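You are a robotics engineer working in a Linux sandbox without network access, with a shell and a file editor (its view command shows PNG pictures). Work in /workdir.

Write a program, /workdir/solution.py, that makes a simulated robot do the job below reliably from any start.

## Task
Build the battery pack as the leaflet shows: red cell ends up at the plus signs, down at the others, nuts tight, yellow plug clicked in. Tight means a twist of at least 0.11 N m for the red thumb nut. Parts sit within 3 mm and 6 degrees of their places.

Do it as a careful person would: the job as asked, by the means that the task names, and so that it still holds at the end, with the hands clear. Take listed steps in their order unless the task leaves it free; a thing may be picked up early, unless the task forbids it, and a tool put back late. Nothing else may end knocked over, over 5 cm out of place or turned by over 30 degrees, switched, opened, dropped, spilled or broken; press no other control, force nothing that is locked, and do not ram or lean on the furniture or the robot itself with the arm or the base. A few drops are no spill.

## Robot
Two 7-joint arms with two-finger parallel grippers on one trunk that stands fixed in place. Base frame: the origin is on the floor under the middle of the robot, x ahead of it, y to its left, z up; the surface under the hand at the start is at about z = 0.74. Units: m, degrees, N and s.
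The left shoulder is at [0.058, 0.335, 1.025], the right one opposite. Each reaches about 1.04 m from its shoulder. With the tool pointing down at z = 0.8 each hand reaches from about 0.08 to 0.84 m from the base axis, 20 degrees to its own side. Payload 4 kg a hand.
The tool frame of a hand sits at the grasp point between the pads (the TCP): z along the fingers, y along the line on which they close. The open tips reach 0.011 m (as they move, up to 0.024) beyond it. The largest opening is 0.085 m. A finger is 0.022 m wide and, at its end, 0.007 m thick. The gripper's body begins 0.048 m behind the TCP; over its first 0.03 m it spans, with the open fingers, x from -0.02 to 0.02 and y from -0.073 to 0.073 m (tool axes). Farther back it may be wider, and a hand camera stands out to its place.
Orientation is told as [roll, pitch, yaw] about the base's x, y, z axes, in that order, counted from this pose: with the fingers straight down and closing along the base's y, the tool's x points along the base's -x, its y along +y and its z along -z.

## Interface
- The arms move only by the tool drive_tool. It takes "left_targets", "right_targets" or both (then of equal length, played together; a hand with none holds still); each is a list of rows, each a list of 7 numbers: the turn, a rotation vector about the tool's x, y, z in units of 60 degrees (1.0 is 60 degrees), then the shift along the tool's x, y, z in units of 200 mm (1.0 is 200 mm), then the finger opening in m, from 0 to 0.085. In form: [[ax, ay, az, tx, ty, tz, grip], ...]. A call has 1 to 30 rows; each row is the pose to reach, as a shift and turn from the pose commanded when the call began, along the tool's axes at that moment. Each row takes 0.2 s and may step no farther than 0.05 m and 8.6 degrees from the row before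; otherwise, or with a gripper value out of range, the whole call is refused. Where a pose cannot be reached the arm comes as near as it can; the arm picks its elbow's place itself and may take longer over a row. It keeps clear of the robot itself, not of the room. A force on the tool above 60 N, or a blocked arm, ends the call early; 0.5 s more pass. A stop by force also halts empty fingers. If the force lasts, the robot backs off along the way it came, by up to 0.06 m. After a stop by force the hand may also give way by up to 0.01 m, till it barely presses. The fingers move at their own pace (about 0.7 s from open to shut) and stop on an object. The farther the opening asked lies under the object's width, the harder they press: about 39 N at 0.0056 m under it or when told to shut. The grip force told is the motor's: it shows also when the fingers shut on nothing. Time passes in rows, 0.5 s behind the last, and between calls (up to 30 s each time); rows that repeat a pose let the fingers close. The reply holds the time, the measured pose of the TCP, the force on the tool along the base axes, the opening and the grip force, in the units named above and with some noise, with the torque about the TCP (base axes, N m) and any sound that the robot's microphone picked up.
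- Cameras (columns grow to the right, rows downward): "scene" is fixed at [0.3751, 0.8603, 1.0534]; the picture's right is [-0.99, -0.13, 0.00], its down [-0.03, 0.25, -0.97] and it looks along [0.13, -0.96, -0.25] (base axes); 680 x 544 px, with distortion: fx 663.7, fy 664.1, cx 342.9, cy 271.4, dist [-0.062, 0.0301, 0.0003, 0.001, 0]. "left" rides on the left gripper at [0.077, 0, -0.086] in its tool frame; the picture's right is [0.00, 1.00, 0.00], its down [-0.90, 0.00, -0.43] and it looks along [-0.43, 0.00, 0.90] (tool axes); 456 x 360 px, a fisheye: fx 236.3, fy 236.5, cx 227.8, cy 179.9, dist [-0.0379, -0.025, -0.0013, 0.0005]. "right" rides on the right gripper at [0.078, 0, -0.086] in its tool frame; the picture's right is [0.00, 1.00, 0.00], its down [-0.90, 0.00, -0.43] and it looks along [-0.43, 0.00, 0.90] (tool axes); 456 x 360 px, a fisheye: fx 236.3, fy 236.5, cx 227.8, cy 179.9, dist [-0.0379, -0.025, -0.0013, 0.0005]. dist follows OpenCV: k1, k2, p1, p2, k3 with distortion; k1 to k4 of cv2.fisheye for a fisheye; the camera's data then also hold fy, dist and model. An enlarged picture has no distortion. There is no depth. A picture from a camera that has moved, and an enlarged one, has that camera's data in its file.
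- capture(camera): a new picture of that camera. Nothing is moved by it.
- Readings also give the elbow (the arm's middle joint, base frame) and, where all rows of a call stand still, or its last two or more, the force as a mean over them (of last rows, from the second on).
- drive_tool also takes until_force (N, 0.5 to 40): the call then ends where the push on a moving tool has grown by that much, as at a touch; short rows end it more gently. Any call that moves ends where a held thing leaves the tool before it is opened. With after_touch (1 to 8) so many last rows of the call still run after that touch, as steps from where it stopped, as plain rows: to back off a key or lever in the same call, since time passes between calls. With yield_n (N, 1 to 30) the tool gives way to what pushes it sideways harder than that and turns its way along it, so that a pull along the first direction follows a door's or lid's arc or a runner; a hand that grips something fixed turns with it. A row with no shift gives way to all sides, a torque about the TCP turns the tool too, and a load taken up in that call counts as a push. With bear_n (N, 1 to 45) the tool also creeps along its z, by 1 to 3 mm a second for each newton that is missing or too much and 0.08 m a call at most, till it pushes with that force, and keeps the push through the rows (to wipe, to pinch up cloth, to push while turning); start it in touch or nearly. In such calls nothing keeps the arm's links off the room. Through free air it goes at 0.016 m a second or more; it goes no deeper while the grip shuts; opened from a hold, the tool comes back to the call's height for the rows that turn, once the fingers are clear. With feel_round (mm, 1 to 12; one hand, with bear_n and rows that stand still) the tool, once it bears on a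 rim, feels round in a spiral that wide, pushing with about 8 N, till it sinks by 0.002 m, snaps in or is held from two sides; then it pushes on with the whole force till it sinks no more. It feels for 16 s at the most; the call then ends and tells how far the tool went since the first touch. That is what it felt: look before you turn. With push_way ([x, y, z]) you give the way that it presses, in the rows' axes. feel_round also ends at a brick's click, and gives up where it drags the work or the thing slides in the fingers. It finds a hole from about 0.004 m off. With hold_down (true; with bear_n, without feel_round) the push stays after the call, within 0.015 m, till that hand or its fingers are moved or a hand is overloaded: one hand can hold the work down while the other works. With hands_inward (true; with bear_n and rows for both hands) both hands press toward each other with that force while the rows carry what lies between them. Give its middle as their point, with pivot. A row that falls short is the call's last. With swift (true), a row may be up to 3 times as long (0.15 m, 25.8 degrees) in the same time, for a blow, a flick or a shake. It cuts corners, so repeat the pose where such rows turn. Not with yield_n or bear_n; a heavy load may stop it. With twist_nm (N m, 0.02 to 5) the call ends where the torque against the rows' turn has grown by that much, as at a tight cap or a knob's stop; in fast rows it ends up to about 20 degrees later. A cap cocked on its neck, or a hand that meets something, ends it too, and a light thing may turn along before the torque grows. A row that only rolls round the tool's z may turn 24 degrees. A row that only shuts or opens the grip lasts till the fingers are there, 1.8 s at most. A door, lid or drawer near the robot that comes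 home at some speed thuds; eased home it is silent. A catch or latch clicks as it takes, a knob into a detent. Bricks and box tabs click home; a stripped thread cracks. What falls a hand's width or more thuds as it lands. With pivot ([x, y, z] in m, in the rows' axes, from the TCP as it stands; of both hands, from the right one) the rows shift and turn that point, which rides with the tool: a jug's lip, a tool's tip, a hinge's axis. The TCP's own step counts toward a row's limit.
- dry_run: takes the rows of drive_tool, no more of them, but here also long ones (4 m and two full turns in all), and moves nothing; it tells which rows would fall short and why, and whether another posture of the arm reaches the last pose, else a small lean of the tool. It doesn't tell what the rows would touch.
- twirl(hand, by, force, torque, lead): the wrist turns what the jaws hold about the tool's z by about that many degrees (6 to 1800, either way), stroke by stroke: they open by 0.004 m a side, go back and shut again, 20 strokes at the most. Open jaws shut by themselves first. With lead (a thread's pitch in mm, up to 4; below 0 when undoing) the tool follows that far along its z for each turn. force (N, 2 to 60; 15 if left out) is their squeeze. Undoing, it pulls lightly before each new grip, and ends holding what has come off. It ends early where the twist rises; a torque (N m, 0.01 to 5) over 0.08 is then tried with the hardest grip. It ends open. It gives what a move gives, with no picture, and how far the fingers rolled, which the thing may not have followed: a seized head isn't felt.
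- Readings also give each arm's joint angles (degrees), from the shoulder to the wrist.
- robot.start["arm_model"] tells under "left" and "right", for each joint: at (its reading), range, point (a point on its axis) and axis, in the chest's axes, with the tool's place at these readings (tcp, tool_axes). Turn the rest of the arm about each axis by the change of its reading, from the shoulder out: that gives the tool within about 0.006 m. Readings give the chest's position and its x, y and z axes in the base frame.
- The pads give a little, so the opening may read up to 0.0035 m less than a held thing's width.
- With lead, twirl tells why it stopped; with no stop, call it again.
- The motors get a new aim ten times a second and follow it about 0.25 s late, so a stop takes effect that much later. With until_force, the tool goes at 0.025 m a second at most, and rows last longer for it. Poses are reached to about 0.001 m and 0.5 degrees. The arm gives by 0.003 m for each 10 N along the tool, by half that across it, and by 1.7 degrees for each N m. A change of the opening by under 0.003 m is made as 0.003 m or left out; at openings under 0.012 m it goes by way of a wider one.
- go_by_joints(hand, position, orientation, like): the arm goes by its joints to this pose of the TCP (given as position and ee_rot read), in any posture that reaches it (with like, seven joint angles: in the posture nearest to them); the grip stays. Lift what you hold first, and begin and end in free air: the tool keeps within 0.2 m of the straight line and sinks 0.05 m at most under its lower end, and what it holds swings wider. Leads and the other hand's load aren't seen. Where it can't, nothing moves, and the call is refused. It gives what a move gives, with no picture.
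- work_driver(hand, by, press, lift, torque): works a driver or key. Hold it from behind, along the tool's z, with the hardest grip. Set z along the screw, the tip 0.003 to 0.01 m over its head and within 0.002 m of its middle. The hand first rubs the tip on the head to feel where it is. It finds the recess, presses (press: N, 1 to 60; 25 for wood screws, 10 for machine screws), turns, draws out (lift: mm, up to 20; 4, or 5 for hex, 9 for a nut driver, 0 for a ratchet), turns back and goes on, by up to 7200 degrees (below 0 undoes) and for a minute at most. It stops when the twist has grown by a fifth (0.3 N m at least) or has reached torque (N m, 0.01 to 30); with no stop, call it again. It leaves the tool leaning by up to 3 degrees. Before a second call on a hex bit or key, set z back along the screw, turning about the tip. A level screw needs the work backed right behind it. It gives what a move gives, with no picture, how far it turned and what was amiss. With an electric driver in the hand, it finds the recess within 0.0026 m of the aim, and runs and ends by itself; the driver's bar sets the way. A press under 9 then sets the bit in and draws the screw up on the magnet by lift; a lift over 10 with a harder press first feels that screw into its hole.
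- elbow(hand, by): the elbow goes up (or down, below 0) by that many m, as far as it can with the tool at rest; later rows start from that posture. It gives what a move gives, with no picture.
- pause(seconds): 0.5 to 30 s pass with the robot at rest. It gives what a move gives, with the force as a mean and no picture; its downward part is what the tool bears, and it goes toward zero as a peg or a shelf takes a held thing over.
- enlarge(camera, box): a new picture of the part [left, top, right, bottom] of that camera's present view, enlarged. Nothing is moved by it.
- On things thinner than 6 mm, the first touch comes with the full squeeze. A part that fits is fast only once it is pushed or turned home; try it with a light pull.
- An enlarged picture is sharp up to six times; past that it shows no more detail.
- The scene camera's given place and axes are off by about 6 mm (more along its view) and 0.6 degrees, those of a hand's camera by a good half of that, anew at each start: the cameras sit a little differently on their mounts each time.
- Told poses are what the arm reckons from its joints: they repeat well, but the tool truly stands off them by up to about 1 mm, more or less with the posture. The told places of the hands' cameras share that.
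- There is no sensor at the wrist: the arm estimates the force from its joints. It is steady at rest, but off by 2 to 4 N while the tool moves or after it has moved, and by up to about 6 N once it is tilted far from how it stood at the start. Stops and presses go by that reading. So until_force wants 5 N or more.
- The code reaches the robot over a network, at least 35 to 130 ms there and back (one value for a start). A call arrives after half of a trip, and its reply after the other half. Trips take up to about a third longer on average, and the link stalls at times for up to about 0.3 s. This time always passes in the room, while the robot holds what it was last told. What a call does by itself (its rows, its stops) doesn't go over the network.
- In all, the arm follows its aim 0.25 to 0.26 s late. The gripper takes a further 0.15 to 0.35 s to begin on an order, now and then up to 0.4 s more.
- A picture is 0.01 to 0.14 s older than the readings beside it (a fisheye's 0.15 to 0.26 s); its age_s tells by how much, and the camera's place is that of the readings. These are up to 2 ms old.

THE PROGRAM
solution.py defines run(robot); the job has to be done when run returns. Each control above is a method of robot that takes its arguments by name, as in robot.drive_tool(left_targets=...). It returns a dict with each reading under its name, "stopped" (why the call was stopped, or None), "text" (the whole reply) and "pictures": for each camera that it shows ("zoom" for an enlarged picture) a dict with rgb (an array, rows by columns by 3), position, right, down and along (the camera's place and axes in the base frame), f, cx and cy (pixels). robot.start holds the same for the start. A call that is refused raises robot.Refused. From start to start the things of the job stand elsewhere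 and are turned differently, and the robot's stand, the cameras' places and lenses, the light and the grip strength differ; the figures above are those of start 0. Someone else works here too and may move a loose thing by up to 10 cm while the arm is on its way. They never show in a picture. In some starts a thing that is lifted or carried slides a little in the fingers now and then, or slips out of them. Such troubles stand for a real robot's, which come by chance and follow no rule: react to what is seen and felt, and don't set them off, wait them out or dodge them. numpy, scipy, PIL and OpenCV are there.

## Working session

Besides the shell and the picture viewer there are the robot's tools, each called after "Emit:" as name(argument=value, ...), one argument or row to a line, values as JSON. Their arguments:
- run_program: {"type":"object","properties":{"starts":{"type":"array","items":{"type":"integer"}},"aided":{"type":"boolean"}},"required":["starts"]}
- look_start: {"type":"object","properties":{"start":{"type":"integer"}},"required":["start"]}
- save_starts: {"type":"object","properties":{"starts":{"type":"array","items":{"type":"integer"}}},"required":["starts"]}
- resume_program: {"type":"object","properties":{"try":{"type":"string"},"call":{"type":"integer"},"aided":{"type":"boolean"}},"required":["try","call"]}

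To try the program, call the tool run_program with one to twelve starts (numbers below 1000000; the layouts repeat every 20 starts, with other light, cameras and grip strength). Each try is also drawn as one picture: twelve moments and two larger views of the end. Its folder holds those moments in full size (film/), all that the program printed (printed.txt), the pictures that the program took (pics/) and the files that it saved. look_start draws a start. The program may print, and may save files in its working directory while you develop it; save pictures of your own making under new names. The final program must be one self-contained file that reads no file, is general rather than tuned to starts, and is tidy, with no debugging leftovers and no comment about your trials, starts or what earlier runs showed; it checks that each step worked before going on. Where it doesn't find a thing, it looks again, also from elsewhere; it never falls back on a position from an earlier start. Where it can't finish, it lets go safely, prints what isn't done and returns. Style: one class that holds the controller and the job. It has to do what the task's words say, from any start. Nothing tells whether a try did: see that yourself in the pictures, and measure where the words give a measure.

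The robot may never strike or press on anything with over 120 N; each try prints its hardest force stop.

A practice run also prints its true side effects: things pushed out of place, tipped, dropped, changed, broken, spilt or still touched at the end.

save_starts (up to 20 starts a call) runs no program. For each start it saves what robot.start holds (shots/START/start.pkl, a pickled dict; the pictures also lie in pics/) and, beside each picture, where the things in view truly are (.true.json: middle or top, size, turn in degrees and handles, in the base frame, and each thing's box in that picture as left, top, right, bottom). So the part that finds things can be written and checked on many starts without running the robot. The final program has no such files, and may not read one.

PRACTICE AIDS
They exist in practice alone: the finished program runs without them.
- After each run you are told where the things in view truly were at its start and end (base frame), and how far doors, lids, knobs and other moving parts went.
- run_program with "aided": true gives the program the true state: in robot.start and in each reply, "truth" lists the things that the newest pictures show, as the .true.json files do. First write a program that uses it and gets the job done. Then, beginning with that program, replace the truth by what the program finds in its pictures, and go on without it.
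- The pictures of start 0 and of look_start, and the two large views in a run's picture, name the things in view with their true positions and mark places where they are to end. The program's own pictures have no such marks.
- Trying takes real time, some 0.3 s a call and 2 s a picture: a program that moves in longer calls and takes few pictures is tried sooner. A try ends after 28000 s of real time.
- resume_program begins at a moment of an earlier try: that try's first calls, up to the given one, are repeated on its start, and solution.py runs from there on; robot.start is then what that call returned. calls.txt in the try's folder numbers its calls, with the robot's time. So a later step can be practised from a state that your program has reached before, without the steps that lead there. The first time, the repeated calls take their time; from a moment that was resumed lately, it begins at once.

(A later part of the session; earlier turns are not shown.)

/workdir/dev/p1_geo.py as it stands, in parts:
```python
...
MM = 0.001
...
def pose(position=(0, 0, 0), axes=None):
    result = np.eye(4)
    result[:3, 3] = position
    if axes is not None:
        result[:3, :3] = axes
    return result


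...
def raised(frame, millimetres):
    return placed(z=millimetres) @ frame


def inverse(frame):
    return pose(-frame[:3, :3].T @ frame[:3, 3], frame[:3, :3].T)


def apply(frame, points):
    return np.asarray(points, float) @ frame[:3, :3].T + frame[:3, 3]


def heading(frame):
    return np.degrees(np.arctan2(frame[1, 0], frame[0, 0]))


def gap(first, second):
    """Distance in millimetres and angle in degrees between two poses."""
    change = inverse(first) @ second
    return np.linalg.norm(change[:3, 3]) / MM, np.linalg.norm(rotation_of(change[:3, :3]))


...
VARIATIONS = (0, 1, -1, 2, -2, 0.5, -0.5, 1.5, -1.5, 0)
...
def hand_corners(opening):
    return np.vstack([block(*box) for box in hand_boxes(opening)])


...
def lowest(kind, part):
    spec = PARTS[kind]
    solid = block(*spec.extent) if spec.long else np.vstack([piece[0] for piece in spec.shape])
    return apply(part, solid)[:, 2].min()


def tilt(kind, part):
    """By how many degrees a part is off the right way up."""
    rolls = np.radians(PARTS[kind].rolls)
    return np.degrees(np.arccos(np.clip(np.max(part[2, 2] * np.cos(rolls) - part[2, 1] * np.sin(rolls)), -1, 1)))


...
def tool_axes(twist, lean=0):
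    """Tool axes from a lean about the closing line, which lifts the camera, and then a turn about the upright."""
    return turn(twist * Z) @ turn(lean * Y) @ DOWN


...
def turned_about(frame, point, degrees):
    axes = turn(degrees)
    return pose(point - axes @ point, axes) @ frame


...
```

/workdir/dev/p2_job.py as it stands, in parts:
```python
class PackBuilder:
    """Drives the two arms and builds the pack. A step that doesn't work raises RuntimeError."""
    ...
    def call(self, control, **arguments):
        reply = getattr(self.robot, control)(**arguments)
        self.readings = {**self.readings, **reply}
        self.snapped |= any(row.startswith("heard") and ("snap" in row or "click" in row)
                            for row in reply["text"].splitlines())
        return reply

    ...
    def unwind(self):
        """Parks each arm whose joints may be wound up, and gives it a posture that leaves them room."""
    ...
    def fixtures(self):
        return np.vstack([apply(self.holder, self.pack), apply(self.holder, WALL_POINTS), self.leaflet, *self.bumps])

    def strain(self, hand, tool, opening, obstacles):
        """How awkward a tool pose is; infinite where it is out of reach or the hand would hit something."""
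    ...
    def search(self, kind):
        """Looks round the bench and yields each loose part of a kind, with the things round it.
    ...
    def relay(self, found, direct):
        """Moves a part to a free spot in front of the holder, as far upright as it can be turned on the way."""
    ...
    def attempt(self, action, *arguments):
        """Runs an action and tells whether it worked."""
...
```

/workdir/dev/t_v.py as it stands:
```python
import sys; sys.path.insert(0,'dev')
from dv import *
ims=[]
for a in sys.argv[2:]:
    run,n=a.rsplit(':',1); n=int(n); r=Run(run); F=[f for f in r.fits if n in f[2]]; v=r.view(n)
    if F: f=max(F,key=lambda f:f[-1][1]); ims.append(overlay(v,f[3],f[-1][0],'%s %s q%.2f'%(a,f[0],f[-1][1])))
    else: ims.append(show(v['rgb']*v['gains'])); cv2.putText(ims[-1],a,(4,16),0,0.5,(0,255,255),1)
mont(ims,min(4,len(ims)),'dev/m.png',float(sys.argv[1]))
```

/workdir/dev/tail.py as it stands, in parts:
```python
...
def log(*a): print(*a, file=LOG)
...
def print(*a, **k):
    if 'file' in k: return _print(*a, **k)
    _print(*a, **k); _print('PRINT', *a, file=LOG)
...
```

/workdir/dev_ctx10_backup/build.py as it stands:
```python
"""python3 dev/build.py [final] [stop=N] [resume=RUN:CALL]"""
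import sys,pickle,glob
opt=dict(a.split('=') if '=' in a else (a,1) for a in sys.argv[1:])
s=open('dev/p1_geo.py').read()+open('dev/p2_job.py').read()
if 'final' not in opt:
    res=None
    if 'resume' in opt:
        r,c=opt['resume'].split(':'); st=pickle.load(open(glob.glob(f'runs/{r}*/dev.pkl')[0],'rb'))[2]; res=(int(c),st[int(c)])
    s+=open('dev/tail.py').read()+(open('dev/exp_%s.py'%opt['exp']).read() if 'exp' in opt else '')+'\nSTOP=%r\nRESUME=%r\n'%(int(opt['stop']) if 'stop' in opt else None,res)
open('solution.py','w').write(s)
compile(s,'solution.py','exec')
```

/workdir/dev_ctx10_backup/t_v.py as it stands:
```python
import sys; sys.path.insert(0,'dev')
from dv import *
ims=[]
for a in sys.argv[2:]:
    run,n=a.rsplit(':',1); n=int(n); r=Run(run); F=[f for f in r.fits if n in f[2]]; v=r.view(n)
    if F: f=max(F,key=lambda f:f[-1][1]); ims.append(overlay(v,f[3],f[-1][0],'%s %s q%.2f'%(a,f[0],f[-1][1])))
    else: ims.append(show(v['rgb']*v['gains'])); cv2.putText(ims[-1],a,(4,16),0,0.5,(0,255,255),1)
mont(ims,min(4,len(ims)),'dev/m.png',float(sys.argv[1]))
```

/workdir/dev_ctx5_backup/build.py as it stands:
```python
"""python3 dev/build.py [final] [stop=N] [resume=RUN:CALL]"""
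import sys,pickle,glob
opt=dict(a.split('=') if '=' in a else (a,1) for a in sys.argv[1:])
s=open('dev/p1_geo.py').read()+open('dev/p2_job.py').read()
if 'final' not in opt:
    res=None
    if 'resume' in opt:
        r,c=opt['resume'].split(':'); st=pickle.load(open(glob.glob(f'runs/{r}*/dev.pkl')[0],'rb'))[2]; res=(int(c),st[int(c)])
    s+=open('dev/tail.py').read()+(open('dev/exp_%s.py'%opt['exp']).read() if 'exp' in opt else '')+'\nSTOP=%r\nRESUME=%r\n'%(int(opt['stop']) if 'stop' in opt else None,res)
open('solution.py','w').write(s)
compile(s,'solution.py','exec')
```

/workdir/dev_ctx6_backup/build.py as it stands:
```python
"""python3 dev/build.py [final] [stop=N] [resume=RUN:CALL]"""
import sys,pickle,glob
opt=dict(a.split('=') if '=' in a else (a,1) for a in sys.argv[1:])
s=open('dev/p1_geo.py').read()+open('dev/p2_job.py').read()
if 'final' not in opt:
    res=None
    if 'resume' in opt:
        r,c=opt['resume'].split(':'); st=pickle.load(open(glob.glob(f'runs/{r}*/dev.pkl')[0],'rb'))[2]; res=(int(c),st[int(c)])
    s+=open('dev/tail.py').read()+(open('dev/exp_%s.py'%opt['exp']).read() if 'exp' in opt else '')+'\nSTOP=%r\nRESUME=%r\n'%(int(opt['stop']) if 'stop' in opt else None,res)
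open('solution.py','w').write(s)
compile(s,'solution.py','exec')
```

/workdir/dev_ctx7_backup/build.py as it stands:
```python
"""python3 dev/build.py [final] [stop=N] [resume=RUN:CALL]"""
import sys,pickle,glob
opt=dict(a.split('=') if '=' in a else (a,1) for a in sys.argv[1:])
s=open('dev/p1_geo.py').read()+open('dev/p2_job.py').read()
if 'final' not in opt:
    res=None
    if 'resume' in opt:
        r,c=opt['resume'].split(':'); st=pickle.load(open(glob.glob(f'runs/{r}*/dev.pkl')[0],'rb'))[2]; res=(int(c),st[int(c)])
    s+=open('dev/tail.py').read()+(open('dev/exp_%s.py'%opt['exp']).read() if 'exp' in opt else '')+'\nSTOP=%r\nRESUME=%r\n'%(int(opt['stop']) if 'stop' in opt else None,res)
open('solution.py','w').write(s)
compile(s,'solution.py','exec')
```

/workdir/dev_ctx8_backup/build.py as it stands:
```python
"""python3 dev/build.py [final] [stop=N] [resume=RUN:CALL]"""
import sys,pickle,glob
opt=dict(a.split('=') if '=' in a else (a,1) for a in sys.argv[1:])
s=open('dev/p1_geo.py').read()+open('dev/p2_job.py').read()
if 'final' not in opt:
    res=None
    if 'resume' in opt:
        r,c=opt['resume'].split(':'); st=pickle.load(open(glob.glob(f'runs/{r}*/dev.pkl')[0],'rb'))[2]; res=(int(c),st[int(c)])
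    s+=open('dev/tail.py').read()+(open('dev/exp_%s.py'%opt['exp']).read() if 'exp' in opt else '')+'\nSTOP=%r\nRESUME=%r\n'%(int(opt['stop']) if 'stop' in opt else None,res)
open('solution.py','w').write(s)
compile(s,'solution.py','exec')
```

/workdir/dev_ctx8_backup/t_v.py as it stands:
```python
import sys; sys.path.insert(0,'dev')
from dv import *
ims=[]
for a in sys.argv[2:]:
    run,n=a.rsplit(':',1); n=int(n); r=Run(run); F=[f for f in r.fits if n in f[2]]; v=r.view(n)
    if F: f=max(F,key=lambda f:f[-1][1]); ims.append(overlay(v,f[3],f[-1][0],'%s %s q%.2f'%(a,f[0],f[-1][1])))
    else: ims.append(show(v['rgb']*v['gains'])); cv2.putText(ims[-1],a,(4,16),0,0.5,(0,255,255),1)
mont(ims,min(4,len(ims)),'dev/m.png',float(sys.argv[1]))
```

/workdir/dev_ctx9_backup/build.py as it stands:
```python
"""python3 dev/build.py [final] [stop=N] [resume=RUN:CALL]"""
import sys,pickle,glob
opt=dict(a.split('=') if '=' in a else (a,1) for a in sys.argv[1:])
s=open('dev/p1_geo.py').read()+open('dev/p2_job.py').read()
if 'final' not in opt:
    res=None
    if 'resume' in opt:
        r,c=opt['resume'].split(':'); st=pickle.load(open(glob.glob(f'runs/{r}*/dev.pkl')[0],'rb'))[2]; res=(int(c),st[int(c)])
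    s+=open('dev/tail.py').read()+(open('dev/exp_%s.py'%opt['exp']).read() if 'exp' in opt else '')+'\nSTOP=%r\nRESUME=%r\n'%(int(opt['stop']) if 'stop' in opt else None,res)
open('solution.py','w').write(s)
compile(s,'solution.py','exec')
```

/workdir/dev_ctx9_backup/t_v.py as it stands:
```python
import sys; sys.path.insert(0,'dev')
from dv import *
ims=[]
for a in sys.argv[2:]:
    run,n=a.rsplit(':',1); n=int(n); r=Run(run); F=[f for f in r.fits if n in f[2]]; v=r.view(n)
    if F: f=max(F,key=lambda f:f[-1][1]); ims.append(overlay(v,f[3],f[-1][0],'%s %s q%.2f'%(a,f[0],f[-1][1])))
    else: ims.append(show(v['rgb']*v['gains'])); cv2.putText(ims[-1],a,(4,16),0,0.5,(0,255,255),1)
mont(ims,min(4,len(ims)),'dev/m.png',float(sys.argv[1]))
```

```bash
cd /workdir && cat > dev/exp_link.py <<'EOF'

import random
_righted = righted
def wronged(goal, kind, grasp, width):
    options = []
    for lean in range(-56, 57, 4):
        part = pose(axes=tool_axes(0, lean) @ grasp[:3, :3].T)
        part = raised(part, -lowest(kind, part) / MM)
        fall = max(-apply(part @ grasp, hand_corners(width))[:, 2].min() / MM, 0)
        options.append((3 * abs(tilt(kind, part) - goal) + 3 * fall + 300 * abs(part[2, 0]), raised(part, fall)))
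    return min(options, key=lambda option: option[0])
Dev0 = Dev
class Dev(Dev0):
    near = None
    def steps(s): return [x for x in PackBuilder.steps(s) if x[0] == 'link'][:2]
    def tell(s):
        r = s.call('capture', camera='scene'); s.views[s.n] = {'gains': 1, 'hands': []}
        for t in r.get('truth') or []:
            if t['name'] == 'copper link' and t.get('tilt', 0) > 5: log('   TRUE', t['name'], (apply(inverse(s.holder), t['centre']) / MM).round(), 'yaw', round(t['yaw'] - heading(s.holder)), 'tilt', t.get('tilt'), t.get('foot_top_z'))
    def spot(s, view, kind):
        return [g for g in super().spot(view, kind) if s.near is None or gap(g, s.near)[0] < 40]
    def put_down(s, hand, spot):
        if righted is not _righted:
            for _ in range(30):
                other = turned_about(spot, spot[:3, 3], random.uniform(-180, 180) * Z)
                if s.strain(hand, other @ s.held[hand].grasp, 60, s.fixtures()) < 10: spot = other; break
        s.near = spot; super().put_down(hand, spot); s.tell()
    def upset(s, goal):
        global righted
        righted = partial(wronged, goal)
        try:
            for _ in range(4):
                s.unwind(); found = next(s.search('link')); t = tilt('link', found.part); log('UPSET', goal, 'now %.0f' % t)
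                if abs(t - goal) < 20: return
                s.relay(found, lambda *a: None)
        finally: righted = _righted
    def complete(s, kind, seat):
        goal = 118 if seat[0, 3] < -0.01 else 180
        try: s.upset(goal)
        except Exception as e:
            print('upset failed', repr(e)); s.attempt(s.recover, True)
        s.misses, s.bumps = [], []
        for v in VARIATIONS[:4]:
            s.variation = v
            if s.attempt(s.fetch, 'right', 'link'):
                print('RIGHTED', goal); break
            s.attempt(s.recover)
        else: print('FAILED', goal)
        s.variation = 0; s.attempt(s.recover, True)
        return True
EOF
python3 dev/build.py exp=link
```

```text
(no output)
```

Emit:
run_program(
  starts=[1501,1505,1509],
  aided=true,
)

```text
start 1501: the program ran to its end; ended at 515 s after 268 calls; force stops 0; side effects: none; picture: runs/033_start1501/film.png
truly, at the start (base frame, m): green cell middle [0.368, 0.306, 0.759], turned -100.0 degrees; green cell middle [0.36, 0.264, 0.759], turned -100.0 degrees; green cell middle [0.353, 0.223, 0.759], turned -100.0 degrees; green cell middle [0.346, 0.181, 0.759], turned -100.0 degrees; green cell middle [0.339, 0.14, 0.759], turned -100.0 degrees; green cell middle [0.331, 0.099, 0.759], turned -100.0 degrees; grey cell frame middle [0.312, -0.19, 0.747], turned -106.0 degrees; copper link middle [0.536, -0.166, 0.748], turned 136.0 degrees; copper link middle [0.579, -0.387, 0.748], turned -96.0 degrees; copper link middle [0.497, -0.413, 0.748], turned 79.0 degrees; blue pack cover middle [0.47, -0.273, 0.747], turned 166.0 degrees; red thumb nut middle [0.506, 0.365, 0.746], turned -36.0 degrees; red thumb nut middle [0.476,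 0.285, 0.746], turned -147.0 degrees; yellow arming plug middle [0.463, 0.166, 0.746], turned -8.0 degrees; plug rest middle [0.497, 0.209, 0.746], turned -95.0 degrees; cell board middle [0.35, 0.202, 0.745], turned -100.0 degrees
truly, at the end (base frame, m): green cell middle [0.368, 0.306, 0.759], turned -100.0 degrees; green cell middle [0.36, 0.264, 0.759], turned -100.0 degrees; green cell middle [0.353, 0.223, 0.759], turned -101.0 degrees; green cell middle [0.346, 0.181, 0.759], turned -100.0 degrees; green cell middle [0.339, 0.14, 0.759], turned -100.0 degrees; green cell middle [0.331, 0.099, 0.759], turned -100.0 degrees; grey cell frame middle [0.312, -0.19, 0.747], turned -106.0 degrees; copper link middle [0.322, 0.024, 0.749], turned -3.0 degrees; copper link middle [0.579, -0.387, 0.748], turned -96.0 degrees; copper link middle [0.497, -0.413, 0.748], turned 79.0 degrees; blue pack cover middle [0.47, -0.273, 0.747], turned 166.0 degrees; red thumb nut middle [0.506, 0.365, 0.746], turned -36.0 degrees; red thumb nut middle [0.476, 0.285, 0.746], turned -147.0 degrees; yellow arming plug middle [0.463, 0.166, 0.746], turned -8.0 degrees; folded yellow club t-shirt middle [0.385, 0.674, 0.771], turned -93.0 degrees; cell board middle [0.35, 0.202, 0.745], turned -100.0 degrees
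Trouble: the right arm is at its limit.
RIGHTED 118
upset failed RuntimeError('the left arm is at its limit')
Trouble: the link is no longer where it was.
Trouble: no link was found that can be picked up.
Trouble: no link was found that can be picked up.
Trouble: no link was found that can be picked up.
FAILED 180
The pack is built.

start 1505: the program ran to its end; ended at 473 s after 252 calls; force stops 0; side effects: none; picture: runs/033_start1505/film.png
truly, at the start (base frame, m): green cell middle [0.44, 0.346, 0.759], turned -89.0 degrees; green cell middle [0.44, 0.304, 0.759], turned -89.0 degrees; green cell middle [0.441, 0.262, 0.759], turned -89.0 degrees; green cell middle [0.442, 0.22, 0.759], turned -89.0 degrees; green cell middle [0.443, 0.178, 0.759], turned -89.0 degrees; green cell middle [0.444, 0.136, 0.759], turned -89.0 degrees; grey cell frame middle [0.455, -0.281, 0.747], turned -77.0 degrees; copper link middle [0.458, -0.021, 0.748], turned -110.0 degrees; copper link middle [0.518, -0.435, 0.748], turned 37.0 degrees; copper link middle [0.679, -0.359, 0.748], turned 13.0 degrees; blue pack cover middle [0.563, -0.28, 0.747], turned -76.0 degrees; red thumb nut middle [0.661, 0.273, 0.746], turned 114.0 degrees; red thumb nut middle [0.513, 0.223, 0.746], turned 130.0 degrees; yellow arming plug middle [0.74, 0.19, 0.746], turned -38.0 degrees; cell board middle [0.442, 0.241, 0.745], turned -89.0 degrees; plug rest middle [0.581, 0.223, 0.746], turned -88.0 degrees
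truly, at the end (base frame, m): 
RIGHTED 118
Trouble: the right hand missed the link.
Trouble: no link was found that can be picked up.
Trouble: no link was found that can be picked up.
Trouble: no link was found that can be picked up.
FAILED 180
The pack is built.

start 1509: the program ran to its end; ended at 568 s after 269 calls; force stops 0; side effects: none; picture: runs/033_start1509/film.png
truly, at the start (base frame, m): green cell middle [0.616, 0.32, 0.759], turned -94.0 degrees; green cell middle [0.614, 0.278, 0.759], turned -94.0 degrees; green cell middle [0.611, 0.236, 0.759], turned -94.0 degrees; green cell middle [0.608, 0.194, 0.759], turned -94.0 degrees; green cell middle [0.606, 0.152, 0.759], turned -94.0 degrees; green cell middle [0.603, 0.111, 0.759], turned -94.0 degrees; grey cell frame middle [0.529, -0.321, 0.747], turned -97.0 degrees; copper link middle [0.754, -0.235, 0.748], turned -133.0 degrees; copper link middle [0.548, -0.179, 0.748], turned 67.0 degrees; copper link middle [0.739, -0.325, 0.748], turned -139.0 degrees; blue pack cover middle [0.662, -0.302, 0.747], turned -102.0 degrees; red thumb nut middle [0.824, 0.341, 0.746], turned 122.0 degrees; red thumb nut middle [0.71, 0.244, 0.746], turned 119.0 degrees; yellow arming plug middle [0.803, 0.136, 0.746], turned -37.0 degrees; cell board middle [0.61, 0.215, 0.745], turned -94.0 degrees; cell holder middle [0.713, -0.046, 0.784], turned -97.0 degrees
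truly, at the end (base frame, m): green cell middle [0.616, 0.32, 0.759], turned -94.0 degrees; green cell middle [0.614, 0.278, 0.759], turned -94.0 degrees; green cell middle [0.611, 0.236, 0.759], turned -94.0 degrees; green cell middle [0.608, 0.194, 0.759], turned -94.0 degrees; green cell middle [0.606, 0.152, 0.759], turned -94.0 degrees; green cell middle [0.603, 0.111, 0.759], turned -94.0 degrees; grey cell frame middle [0.529, -0.321, 0.747], turned -97.0 degrees; copper link middle [0.627, -0.056, 0.749], turned -99.0 degrees; copper link middle [0.548, -0.179, 0.748], turned 67.0 degrees; copper link middle [0.739, -0.325, 0.748], turned -139.0 degrees; blue pack cover middle [0.662, -0.302, 0.747], turned -102.0 degrees; red thumb nut middle [0.824, 0.341, 0.746], turned 122.0 degrees; red thumb nut middle [0.71, 0.244, 0.746], turned 119.0 degrees; yellow arming plug middle [0.803, 0.136, 0.746], turned -37.0 degrees; damper middle [0.416, -0.766, 0.8], turned -97.0 degrees; cell board middle [0.61, 0.215, 0.745], turned -94.0 degrees
RIGHTED 118
Trouble: no link was found that can be picked up.
Trouble: no link was found that can be picked up.
Trouble: no link was found that can be picked up.
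Trouble: no link was found that can be picked up.
FAILED 180
The pack is built.
```

```bash
cd /workdir && for s in 1501 1505 1509; do echo "## $s"; grep "UPSET\|TRUE\|PICK\|PRINT\|take_hold\|[0-9] put_down" runs/033_start$s/log.txt | sed -e 's/ T \[[^]]*\]//' | cut -c1-170; done
```

```text
## 1501
UPSET 118 now 0
PICK link [535.88 -166.74 739.23 | 0.0 0.0 -43.9] right cost 109.2 [-0.00 -13.97 33.36 | 25.1 -25.1 87.4]
67 t123 set_fingers<take_hold<close_on<pic r 1 [ 527.  -176.4  772.6] [-0.2, -32.0, 45.9] F [-0.4, 0.9, 1.4] o27.9 J(16 42 14 125 -113 31 -32) 
71 t136 put_down<relay<upset<complete r 10 [402.8 249.6 768.2] [0.2, 55.7, 170.7] F [-1.3, 0.4, 3.8] o27.9 J(77 72 -11 61 -107 -74 49) 
   TRUE copper link [-242.  -70.    9.] yaw -2 tilt 118 [0.736, 0.762]
PRINT Trouble: the right arm is at its limit.
UPSET 118 now 122
PICK link [426.03 246.12 752.53 | -96.0 -85.5 47.9] right cost 118.4 [0.00 -14.45 -1.25 | 74.0 74.0 -66.1]
118 t213 set_fingers<take_hold<close_on<pic r 1 [419.2 246.5 765.9] [0.1, -24.9, -6.3] F [-1.2, 0.8, 0.0] o47.1 J(55 67 -35 60 64 67 73) 
122 t226 put_down<relay<fetch r 10 [ 448.7 -340.7  761.4] [-0.1, 56.3, -94.8] F [-1.3, 1.3, 2.9] o46.7 J(-54 65 -27 102 151 -52 -35) 
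PICK link [446.91 -332.85 739.89 | 0.0 0.0 11.0] right cost 0.0 [0.00 0.00 31.50 | 0.0 0.0 180.0]
144 t270 set_fingers<take_hold<close_on<pic r 1 [ 447.8 -333.2  772. ] [0.0, 0.1, -169.0] F [0.5, 0.3, 0.3] o12.0 J(-7 37 -9 117 12 27 -0) 
PRINT RIGHTED 118
150 t287 put_down<set_aside<recover r 10 [396.1   5.7 771.9] [0.2, -0.2, -94.8] F [0.6, 0.0, 3.1] o12.0 J(29 46 -26 100 29 41 15) 
UPSET 180 now 0
PICK link [395.76 5.11 739.88 | 0.0 0.0 85.3] left cost 295.2 [-0.00 -13.97 33.36 | 25.1 -25.1 87.4]
171 t324 set_fingers<take_hold<close_on<pic l 1 [409.9   3.2 773.4] [0.1, -32.0, 175.0] F [0.4, 0.8, 2.2] o27.9 J(30 62 -8 67 -8 80 -27) 
174 t334 put_down<relay<upset<complete l 10 [ 401.6 -172.4  765.8] [0.1, 56.3, 85.3] F [-1.4, 0.6, 1.7] o27.9 J(-0 78 -56 105 18 -5 65) 
   TRUE copper link [198. -55.   9.] yaw 269 tilt 118 [0.736, 0.762]
UPSET 180 now 122
PICK link [398.62 -199.75 752.55 | -121.5 6.4 -3.6] left cost 24.2 [0.00 -11.01 -1.79 | 91.9 -91.9 51.3]
198 t377 set_fingers<take_hold<close_on<pic l 1 [ 398.7 -196.4  763.1] [-0.1, 0.1, 83.2] F [1.6, -0.7, 1.8] o46.7 J(47 61 -24 63 24 60 26) 
PRINT upset failed RuntimeError('the left arm is at its limit')
208 t414 put_down<set_aside<recover l 10 [375.4   9.9 764.3] [0.0, -32.1, -94.5] F [0.4, 1.3, 1.5] o46.7 J(5 48 -29 122 -73 9 -36) 
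   TRUE copper link [  7. -97.  11.] yaw 90 tilt 90 [0.74, 0.761]
PICK link [373.04 8.14 749.92 | 90.1 -3.4 -3.9] left cost 62.7 [-0.08 15.13 7.35 | -50.8 50.6 79.5]
PRINT Trouble: the link is no longer where it was.
PRINT Trouble: no link was found that can be picked up.
PRINT Trouble: no link was found that can be picked up.
PRINT Trouble: no link was found that can be picked up.
PRINT FAILED 180
PRINT The pack is built.
## 1505
UPSET 118 now 0
PICK link [679.79 -359.99 738.41 | 0.0 0.0 12.6] right cost 109.2 [-0.00 -13.97 33.36 | 25.1 -25.1 87.4]
67 t122 set_fingers<take_hold<close_on<pic r 1 [ 682.8 -372.6  772.3] [0.0, -31.6, 102.6] F [-3.5, 0.4, 0.4] o27.9 J(-17 72 -0 42 -27 85 -54) 
71 t135 put_down<relay<upset<complete r 10 [462.   95.  766.7] [-0.7, 55.7, 127.8] F [0.0, -0.6, 4.6] o27.9 J(83 81 42 48 7 83 -118) 
   TRUE copper link [ -73. -103.   10.] yaw 128 tilt 118 [0.736, 0.762]
UPSET 118 now 122
PICK link [476.76 76.71 751.25 | -115.8 -41.9 23.5] left cost 118.4 [-0.00 -14.44 -1.26 | 74.1 74.1 -66.1]
101 t195 set_fingers<take_hold<close_on<pic l 1 [473.7  80.6 764.4] [-0.2, -24.9, -49.6] F [-1.1, 0.0, 2.0] o46.8 J(-1 47 -36 122 -65 -15 -83) 
105 t209 put_down<relay<fetch l 10 [489.2 -99.  761.3] [-0.1, 56.3, 92.7] F [-0.2, -1.7, 6.4] o46.8 J(-12 80 -58 103 23 0 64) 
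PICK link [488.21 -104.60 738.60 | 0.0 0.0 5.1] right cost 0.0 [0.00 0.00 31.50 | 0.0 0.0 180.0]
124 t238 set_fingers<take_hold<close_on<pic r 1 [ 488.  -104.   770.9] [0.2, 0.2, -174.9] F [-0.8, -1.3, 0.5] o12.0 J(36 44 13 99 -14 39 -10) 
PRINT RIGHTED 118
130 t254 put_down<set_aside<recover r 10 [504.6  10.2 771.1] [-0.1, 0.1, -87.6] F [-0.8, -1.1, 3.3] o12.0 J(34 51 -5 81 5 48 51) 
UPSET 180 now 0
PICK link [505.01 9.89 738.60 | 0.0 0.0 92.5] left cost 295.2 [-0.00 -13.97 33.36 | 25.1 -25.1 87.4]
151 t291 set_fingers<take_hold<close_on<pic l 1 [519.7  10.3 773.7] [-0.1, -31.9, -177.6] F [0.7, 0.0, 1.7] o27.9 J(24 74 -11 37 -6 97 -31) 
154 t301 put_down<relay<upset<complete l 10 [484.1  71.8 766. ] [0.1, 56.4, 88.8] F [-0.5, -1.4, 8.2] o27.9 J(-36 82 -60 107 15 20 88) 
   TRUE copper link [-42. -94.  10.] yaw 266 tilt 118 [0.736, 0.762]
UPSET 180 now 122
PICK link [482.86 43.67 751.25 | 2.1 156.4 87.6] left cost 24.6 [0.00 11.04 -1.77 | -91.8 -91.8 -51.4]
175 t341 set_fingers<take_hold<close_on<pic l 1 [483.3  48.1 761.7] [0.0, 0.0, 88.2] F [-0.3, 1.2, 0.3] o46.8 J(10 55 -41 92 44 50 23) 
179 t353 put_down<relay<upset<complete l 10 [ 482.6 -119.6  761.1] [0.0, 56.0, -130.5] F [-1.4, -0.9, 2.9] o46.8 J(71 82 11 36 37 92 -126) 
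UPSET 180 now 180
PICK link [486.60 -113.75 753.50 | 169.1 -61.5 -0.0] right cost 214.3 [3.21 0.02 -12.92 | 0.0 155.0 0.1]
208 t401 set_fingers<take_hold<close_on<pic r 1 [ 487.7 -114.3  766.2] [-0.1, -24.9, 140.2] F [-2.8, -0.4, 0.7] o0.0 J(21 53 12 86 -33 63 -32) 
209 t402 set_fingers<take_hold<close_on<pic r 1 [ 487.7 -114.2  766.2] [-0.1, -24.9, 140.2] F [-2.5, 0.0, -0.1] o30.8 J(21 53 12 86 -33 63 -32) 
210 t403 take_hold<close_on<pick<relay<fetc r 2 [ 500.9 -125.1  802.9] [-0.1, -24.8, 140.2] F [-3.9, 1.0, 0.9] o30.8 J(20 50 13 83 -31 68 -33) 
PRINT Trouble: the right hand missed the link.
PRINT Trouble: no link was found that can be picked up.
PRINT Trouble: no link was found that can be picked up.
PRINT Trouble: no link was found that can be picked up.
PRINT FAILED 180
PRINT The pack is built.
## 1509
UPSET 118 now 0
PICK link [754.11 -235.58 739.50 | 0.0 0.0 46.8] right cost 109.2 [0.00 13.97 33.36 | -25.1 -25.1 -87.4]
67 t140 set_fingers<take_hold<close_on<pic r 1 [ 743.4 -224.6  773.6] [0.0, -32.1, -42.3] F [1.2, 0.5, -0.3] o28.1 J(16 60 -11 70 55 48 80) 
71 t154 put_down<relay<upset<complete r 10 [599.2   3.6 766.6] [0.1, 56.0, 127.7] F [1.4, 1.2, 1.7] o28.1 J(66 78 33 52 22 72 -116) 
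   TRUE copper link [  -8. -104.    8.] yaw 134 tilt 118 [0.736, 0.762]
UPSET 118 now 122
PICK link [615.58 -18.14 753.28 | 44.5 -136.6 -76.2] right cost 103.4 [0.00 18.99 11.43 | -51.8 -51.8 -78.8]
100 t212 set_fingers<take_hold<close_on<pic r 1 [603.7  -1.6 763.4] [0.1, 54.9, 126.7] F [1.5, 1.3, 2.5] o46.7 J(65 78 32 51 22 72 -116) 
103 t222 put_down<relay<fetch r 10 [618.4 -31.  765.9] [0.1, -32.0, 83.3] F [3.0, 0.9, -1.9] o46.7 J(4 57 -18 82 -28 34 -87) 
PICK link [619.35 -22.14 740.61 | 0.0 0.0 -6.6] right cost 0.0 [0.00 0.00 31.50 | 0.0 0.0 180.0]
121 t253 set_fingers<take_hold<close_on<pic r 1 [619.7 -22.4 772.3] [-0.1, -0.1, 173.5] F [1.3, 2.1, -1.4] o12.1 J(21 62 -18 59 18 62 -45) 
PRINT RIGHTED 118
127 t269 put_down<set_aside<recover r 10 [639.8 -24.2 772.3] [0.0, 0.1, -96.7] F [1.9, 1.0, -0.7] o12.1 J(15 67 -35 53 34 69 39) 
UPSET 180 now 0
PICK link [639.57 -23.88 740.60 | 0.0 0.0 82.9] left cost 295.2 [0.00 13.97 33.36 | -25.1 -25.1 -87.4]
147 t304 set_fingers<take_hold<close_on<pic l 1 [626.  -22.7 773.4] [-0.1, -32.3, -7.2] F [2.3, 0.3, 1.8] o28.1 J(34 52 -9 91 72 24 86) 
151 t318 put_down<relay<upset<complete l 10 [599.3 -48.5 765.9] [-0.3, 56.0, -127.9] F [1.4, -1.6, 2.3] o28.1 J(66 84 36 36 17 82 -112) 
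   TRUE copper link [  7. -99.  10.] yaw 59 tilt 90 [0.74, 0.761]
UPSET 180 now 90
PICK link [619.32 -22.75 751.24 | 86.7 -28.7 -30.6] left cost 51.6 [-0.32 15.33 -7.82 | -98.6 96.6 46.1]
172 t364 set_fingers<take_hold<close_on<pic l 1 [624.2 -17.2 766.8] [0.0, 39.7, 51.1] F [1.0, 1.0, 0.4] o47.3 J(10 82 -31 26 -6 88 111) 
176 t379 put_down<relay<upset<complete l 10 [606.3 -68.7 766.6] [0.1, -44.1, -65.3] F [2.9, 2.7, 1.9] o47.3 J(14 57 -16 95 -102 18 -36) 
   TRUE copper link [ 58. -95.   6.] yaw -58 tilt 180 [0.74, 0.755]
UPSET 180 now 180
PICK link [611.76 -79.88 755.51 | -39.4 175.6 -0.1] left cost 214.4 [3.20 -0.02 -12.93 | -0.0 155.0 -0.1]
206 t432 set_fingers<take_hold<close_on<pic l 1 [608.9 -81.  769. ] [-0.1, -25.3, 25.4] F [1.8, -0.9, 2.3] o21.3 J(46 62 -3 61 34 54 88) 
209 t442 put_down<relay<fetch l 10 [640.3 -12.5 770.5] [0.1, 55.7, 83.5] F [1.6, 1.6, 1.2] o21.3 J(-11 80 -48 64 -12 47 103) 
   TRUE copper link [ 33. -83.   8.] yaw -2 tilt 118 [0.736, 0.762]
PRINT Trouble: no link was found that can be picked up.
PRINT Trouble: no link was found that can be picked up.
PRINT Trouble: no link was found that can be picked up.
PRINT Trouble: no link was found that can be picked up.
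PRINT FAILED 180
PRINT The pack is built.
```

```bash
cd /workdir && awk '/^209 /,/^245 /' runs/033_start1509/log.txt | grep -v "fit_fallen link \[[0-9]*\] " | sed -e 's/ T \[[^]]*\]//' | cut -c1-170 | head -50; echo; awk '/^200 /,/^225 /' runs/033_start1505/log.txt | grep -v "fit_fallen" | sed -e 's/ T \[[^]]*\]//' | cut -c1-170
```

```text
209 t442 put_down<relay<fetch l 10 [640.3 -12.5 770.5] [0.1, 55.7, 83.5] F [1.6, 1.6, 1.2] o21.3 J(-11 80 -48 64 -12 47 103) 
210 t443 set_fingers<let_go<put_down<relay< l 1 [640.4 -12.5 770.6] [0.1, 55.7, 83.0] F [1.8, 0.9, 1.0] o31.3 J(-11 80 -48 64 -12 48 103) 
211 t445 lift<put_down<relay<fetch l 6 [639.8 -12.2 810.7] [0.1, 55.7, 83.0] F [1.7, 1.1, -1.1] o31.3 J(-12 76 -48 65 -12 49 100) 
   TRUE copper link [ 33. -83.   8.] yaw -2 tilt 118 [0.736, 0.762]
213 t450 travel<park<search<fetch l 21 [ 379.5  429.2 1000.7] [-0.3, -0.1, 120.1] F [1.5, -0.9, -0.2] o31.3 J(-41 8 -27 108 4 65 73) 
214 t454 travel<search<fetch r 16 [ 676.2 -101.7 1022.5] [4.7, 1.7, -90.0] F [2.7, 0.9, -0.2] o85.2 J(9 54 -46 35 38 95 57) 
   spot link 215 ['[711.76 -45.65 740.60 | 0.0 0.0 38.1]', '[714.71 -19.90 740.60 | 0.0 0.0 80.1]', '[708.49 -71.45 740.60 | 0.0 0.0 34.2]', '[718.26 6.25 740.60 | -0.0 0
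216 t458 travel<search<fetch r 16 [ 695.8 -324.6 1024. ] [0.9, 0.1, -89.9] F [3.6, 1.0, -2.2] o85.2 J(-11 54 -46 34 36 99 77) 
   spot link 217 ['[548.55 -178.32 740.60 | 0.0 0.0 67.5]', '[737.58 -322.91 740.59 | 0.0 0.0 40.7]']
218 t462 travel<search<fetch r 15 [ 700.  -483.5 1023.2] [4.5, -1.1, -90.1] F [2.2, 0.4, -0.9] o85.2 J(-25 55 -47 33 38 96 91) 
   spot link 219 ['[738.17 -324.82 740.59 | 0.0 0.0 40.4]']
220 t465 travel<park<search<fetch r 12 [ 380.3 -429.9 1000.5] [0.3, 0.0, -120.1] F [2.3, 1.2, -0.9] o85.2 J(-66 14 -58 107 13 66 63) 
221 t469 travel<search<fetch l 16 [ 677.2   61.6 1020.4] [-6.7, 3.2, 89.7] F [0.4, 0.1, -0.5] o31.3 J(15 52 -31 34 25 90 58) 
   spot link 222 ['[716.27 -22.03 740.60 | 0.0 0.0 63.9]', '[713.34 -48.30 740.60 | 0.0 0.0 69.6]', '[718.86 3.75 740.60 | 0.0 0.0 -22.0]', '[709.54 -74.35 740.60 | 0.0 0
223 t473 travel<search<fetch l 16 [ 704.3  279.2 1023.5] [-3.2, 0.3, 89.8] F [0.2, 0.4, -0.3] o31.3 J(-4 52 -32 35 25 94 77) 
   spot link 224 ['[617.65 104.59 740.60 | 0.0 0.0 80.6]', '[620.85 146.58 740.60 | 0.0 0.0 82.3]', '[623.75 190.04 740.60 | 0.0 0.0 85.7]', '[627.10 235.19 740.60 | 0.0 
225 t477 travel<search<fetch l 16 [ 751.8  420.7 1018.5] [-11.3, -1.5, 90.3] F [3.0, 0.2, 0.8] o31.3 J(-15 53 -30 34 26 86 89) 
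   spot link 226 ['[626.92 232.28 740.60 | 0.0 0.0 81.4]', '[629.21 271.70 740.61 | 0.0 0.0 79.1]', '[631.99 315.68 740.61 | 0.0 0.0 82.6]']
PRINT Trouble: no link was found that can be picked up.
227 t480 travel<park<search<fetch l 14 [379.2 429.8 999.9] [-0.1, -0.2, 120.0] F [2.8, -0.1, 0.9] o31.3 J(-46 9 -33 107 6 65 71) 
228 t484 travel<search<fetch r 15 [ 661.1 -134.4 1024.2] [0.2, 0.2, -90.1] F [2.2, 1.1, -1.6] o85.2 J(6 55 -48 34 38 100 59) 
   spot link 229 ['[711.94 -45.79 740.60 | 0.0 0.0 77.8]', '[715.28 -19.52 740.60 | 0.0 0.0 74.0]', '[708.88 -72.07 740.60 | 0.0 -0.0 104.8]', '[718.44 6.23 740.60 | -0.0
230 t488 travel<search<fetch r 15 [ 666.  -365.6 1024.2] [-0.1, 0.1, -90.0] F [3.2, 1.5, -1.4] o85.2 J(-19 51 -50 43 37 97 77) 
   spot link 231 ['[548.52 -179.23 740.60 | 0.0 0.0 68.1]', '[737.84 -323.51 740.59 | 0.0 0.0 40.2]']
232 t491 travel<search<fetch r 13 [ 674.2 -525.1 1023.6] [2.2, -0.8, -89.9] F [2.4, 0.2, -1.9] o85.2 J(-29 55 -50 33 40 99 94) 
   spot link 233 ['[735.22 -329.37 740.59 | 0.0 0.0 28.1]']
234 t494 travel<park<search<fetch r 11 [ 379.9 -429.9  999.6] [-0.1, 0.0, -120.2] F [1.2, 1.0, -1.3] o85.2 J(-68 15 -62 107 14 67 61) 
235 t498 travel<search<fetch l 17 [ 647.8   21.5 1021. ] [-5.6, 3.1, 90.0] F [0.2, -0.8, 0.3] o31.3 J(18 52 -36 36 29 91 52) 
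   spot link 236 ['[715.74 -22.22 740.60 | 0.0 -0.0 120.9]', '[713.23 -48.04 740.60 | 0.0 0.0 79.3]', '[718.91 4.12 740.60 | 0.0 0.0 78.5]', '[709.85 -73.77 740.60 | 0.0 
237 t502 travel<search<fetch l 16 [ 683.5  236.6 1023.9] [0.0, 0.1, 90.0] F [1.5, -1.0, 0.7] o31.3 J(-1 53 -37 34 29 99 71) 
   spot link 238 ['[618.71 105.85 740.60 | 0.0 0.0 82.2]', '[621.29 149.47 740.60 | 0.0 0.0 82.7]', '[624.61 193.52 740.60 | 0.0 0.0 87.2]', '[627.57 236.69 740.60 | 0.0 
239 t506 travel<search<fetch l 16 [ 733.4  384.2 1020.8] [-8.0, -0.7, 89.9] F [-0.1, 1.4, 0.6] o31.3 J(-14 53 -38 34 31 90 84) 
   spot link 240 ['[623.48 188.28 740.60 | 0.0 0.0 77.5]', '[626.14 231.90 740.60 | 0.0 0.0 81.2]', '[629.45 274.94 740.61 | 0.0 0.0 79.5]', '[632.76 318.19 740.61 | 0.0 
PRINT Trouble: no link was found that can be picked up.
241 t510 travel<park<search<fetch l 14 [ 380.1  429.9 1000.5] [0.1, 0.0, 120.0] F [1.4, -0.1, 0.9] o31.3 J(-53 10 -41 107 7 66 69) 
242 t514 travel<search<fetch r 17 [ 653.6  -53.2 1022.7] [4.2, 1.9, -89.8] F [0.6, 1.2, -2.8] o85.2 J(13 55 -50 34 40 96 52) 
   spot link 243 ['[712.09 -45.93 740.60 | 0.0 0.0 -27.9]', '[715.35 -20.26 740.60 | 0.0 0.0 -8.4]', '[708.91 -72.29 740.60 | 0.0 0.0 58.2]', '[718.60 6.03 740.60 | -0.0 
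244 t518 travel<search<fetch r 15 [ 676.6 -275.9 1023.9] [-0.1, 0.1, -89.9] F [1.7, 1.4, -1.8] o85.2 J(-9 54 -52 39 40 99 69) 
   spot link 245 ['[708.73 -71.24 740.60 | 0.0 0.0 -4.9]', '[705.50 -96.25 740.60 | 0.0 0.0 4.6]', '[622.67 -69.55 740.60 | 0.0 0.0 8.4]', '[548.40 -177.83 740.60 | 0.0 0
246 t521 travel<search<fetch r 15 [ 689.1 -437.7 1024.4] [1.4, -0.3, -89.9] F [2.0, 0.8, -0.4] o85.2 J(-22 55 -52 34 42 100 86) 
   spot link 247 ['[738.15 -323.93 740.59 | 0.0 0.0 41.3]']
248 t525 travel<park<search<fetch r 12 [ 379.8 -428.9  999.2] [0.1, 0.1, -119.9] F [3.1, -0.4, -0.8] o85.2 J(-71 16 -66 107 16 67 59) 
249 t528 travel<search<fetch l 16 [ 668.3  102.1 1022.4] [-3.8, 1.5, 90.0] F [1.0, 0.6, -0.6] o31.3 J(10 52 -40 36 32 94 58) 
   spot link 250 ['[716.30 -22.62 740.60 | 0.0 0.0 31.6]', '[713.52 -48.87 740.60 | 0.0 0.0 68.5]', '[719.34 3.24 740.60 | 0.0 0.0 97.1]', '[710.04 -75.16 740.60 | 0.0 0.
251 t532 travel<search<fetch l 16 [ 692.   326.1 1023.7] [-0.5, 0.1, 89.9] F [0.8, 0.1, -0.8] o31.3 J(-10 53 -41 34 32 98 78) 
   spot link 252 ['[621.66 147.25 740.60 | 0.0 0.0 84.0]', '[625.10 190.84 740.60 | 0.0 0.0 82.3]', '[627.71 233.61 740.60 | 0.0 0.0 83.1]', '[629.57 278.50 740.61 | 0.0 
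253 t536 travel<search<fetch l 16 [ 735.4  466.8 1020.2] [-9.7, -2.2, 90.1] F [0.9, -0.4, 0.5] o31.3 J(-22 54 -41 33 35 89 90) 
   spot link 254 ['[632.14 280.36 740.61 | 0.0 -0.0 112.7]', '[631.74 315.22 740.61 | 0.0 0.0 83.8]']
PRINT Trouble: no link was found that can be picked up.
255 t540 travel<park<search<fetch l 14 [ 379.9  429.5 1000. ] [0.0, -0.1, 120.3] F [1.5, -1.3, 0.8] o31.3 J(-60 12 -50 107 10 66 66) 

200 t386 travel<free_spot<relay<fetch r 17 [525.4   9.4 982.1] [0.0, 0.0, 0.0] F [-0.8, -1.1, 0.9] o85.2 J(22 43 -31 60 20 82 131) 
PICK link [486.60 -113.75 753.50 | 169.1 -61.5 -0.0] right cost 214.3 [3.21 0.02 -12.92 | 0.0 155.0 0.1]
202 t393 travel<pick<relay<fetch r 30 [ 493.8 -101.   903.5] [-9.9, -20.0, 167.4] F [-2.0, -0.2, 0.6] o30.8 J(21 40 8 79 -24 76 -19) 
203 t395 travel<pick<relay<fetch r 9 [ 488.8 -115.7  816.2] [-0.1, -24.9, 140.3] F [-3.6, -0.7, 1.2] o30.8 J(20 48 12 85 -30 68 -35) 
   fit pick link [204] x1 q 0.88 [486.25 -113.07 754.81 | -169.0 61.6 -0.2] d [-0.70 -0.29 -1.30 | 0.3 0.0 0.1]
   fit pick link [204] x7 q 0.72 [485.53 -112.46 753.50 | 169.2 -61.3 -0.0] d [-1.65 -0.30 -0.00 | 0.0 0.0 -0.1]
205 t397 close_on<pick<relay<fetch r 6 [ 487.9 -115.1  786.2] [-0.1, -24.9, 140.2] F [-1.7, -1.1, 1.2] o30.8 J(21 51 12 86 -32 65 -32) 
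206 t398 settle<close_on<pick<relay<fetch r 2 [ 487.9 -115.1  786.5] [-0.1, -24.9, 140.3] F [-1.7, -1.2, 1.3] o30.8 J(21 51 12 86 -32 65 -32) 
   settled 0.60 mm 0.18 deg
207 t400 close_on<pick<relay<fetch r 6 [ 487.8 -114.1  766.2] [-0.1, -24.9, 140.2] F [-2.2, -0.6, 0.5] o30.8 J(21 53 12 86 -33 63 -31) 
208 t401 set_fingers<take_hold<close_on<pic r 1 [ 487.7 -114.3  766.2] [-0.1, -24.9, 140.2] F [-2.8, -0.4, 0.7] o0.0 J(21 53 12 86 -33 63 -32) 
209 t402 set_fingers<take_hold<close_on<pic r 1 [ 487.7 -114.2  766.2] [-0.1, -24.9, 140.2] F [-2.5, 0.0, -0.1] o30.8 J(21 53 12 86 -33 63 -32) 
210 t403 take_hold<close_on<pick<relay<fetc r 2 [ 500.9 -125.1  802.9] [-0.1, -24.8, 140.2] F [-3.9, 1.0, 0.9] o30.8 J(20 50 13 83 -31 68 -33) 
PRINT Trouble: the right hand missed the link.
211 t409 travel<search<fetch r 26 [ 543.2  -93.5 1022. ] [-0.3, 0.1, -90.1] F [-2.1, 1.4, 0.4] o30.8 J(21 33 -10 66 5 82 60) 
   spot link 212 ['[578.74 0.57 738.59 | -0.0 -0.0 47.5]', '[577.76 26.73 738.59 | -0.0 -0.0 75.5]', '[580.00 -25.47 738.59 | -0.0 -0.0 -12.8]', '[576.57 53.28 738.59 | -
213 t412 travel<search<fetch r 10 [ 581.7 -322.2 1022. ] [-0.2, -0.1, -90.0] F [-1.0, 0.5, -0.4] o30.8 J(-4 31 -8 70 4 80 86) 
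   spot link 214 ['[518.22 -432.59 738.60 | -0.0 -0.0 38.6]']
215 t415 travel<search<fetch r 11 [ 629.2 -480.8 1022.3] [-0.1, -0.1, -90.1] F [-2.4, -1.4, 0.6] o30.8 J(-17 41 -4 51 3 88 103) 
   spot link 216 ['[518.57 -434.11 738.60 | -0.0 -0.0 35.8]']
217 t417 travel<park<search<fetch r 10 [ 380.1 -430.1 1000.1] [-0.1, -0.1, -119.9] F [-1.3, -1.3, 0.6] o30.8 J(-19 7 -1 108 0 65 77) 
218 t421 travel<search<fetch l 14 [ 538.9   46.5 1021.1] [0.2, 0.0, 90.3] F [0.1, 1.2, 0.9] o57.6 J(12 41 -40 60 25 87 43) 
   spot link 219 ['[580.23 25.40 738.59 | -0.0 -0.0 -38.4]', '[580.90 -1.04 738.59 | -0.0 -0.0 94.3]', '[579.20 51.31 738.59 | -0.0 0.0 104.2]', '[582.54 -26.65 738.59 | 
220 t423 travel<search<fetch l 9 [ 509.7  275.6 1021.3] [0.0, 0.0, 89.7] F [-1.3, 0.1, -1.5] o57.6 J(-22 27 -45 84 20 77 66) 
   spot link 221 ['[578.46 75.82 738.59 | -0.0 -0.0 67.8]', '[463.36 133.68 738.59 | -0.0 -0.0 94.0]', '[459.95 176.87 738.59 | -0.0 -0.0 88.8]', '[459.60 221.69 738.59 |
222 t426 travel<search<fetch l 9 [ 573.1  438.5 1021.6] [0.0, 0.1, 90.1] F [-0.3, 0.8, -0.4] o57.6 J(-33 36 -40 68 23 83 85) 
   spot link 223 ['[457.41 227.38 738.59 | -0.0 -0.0 9.6]', '[456.20 258.37 738.59 | -0.0 -0.0 79.7]', '[456.28 303.98 738.59 | -0.0 -0.0 84.5]', '[456.55 344.62 738.59 |
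PRINT Trouble: no link was found that can be picked up.
224 t428 travel<park<search<fetch l 9 [380.3 430.1 999.7] [0.0, 0.1, 120.2] F [-0.8, 0.9, 0.7] o57.6 J(-52 10 -40 107 7 65 70) 
225 t432 travel<search<fetch r 15 [ 539.1   -4.1 1022. ] [-0.1, 0.0, -90.2] F [-2.3, 0.4, 0.4] o30.8 J(26 40 -18 54 11 87 49) 
```

```bash
cd /workdir && export OMP_NUM_THREADS=1 && python3 dev/t_v.py 0.9 033:1505:204 033:1505:212 033:1505:219 033:1505:226
```

```text
(no output)
```

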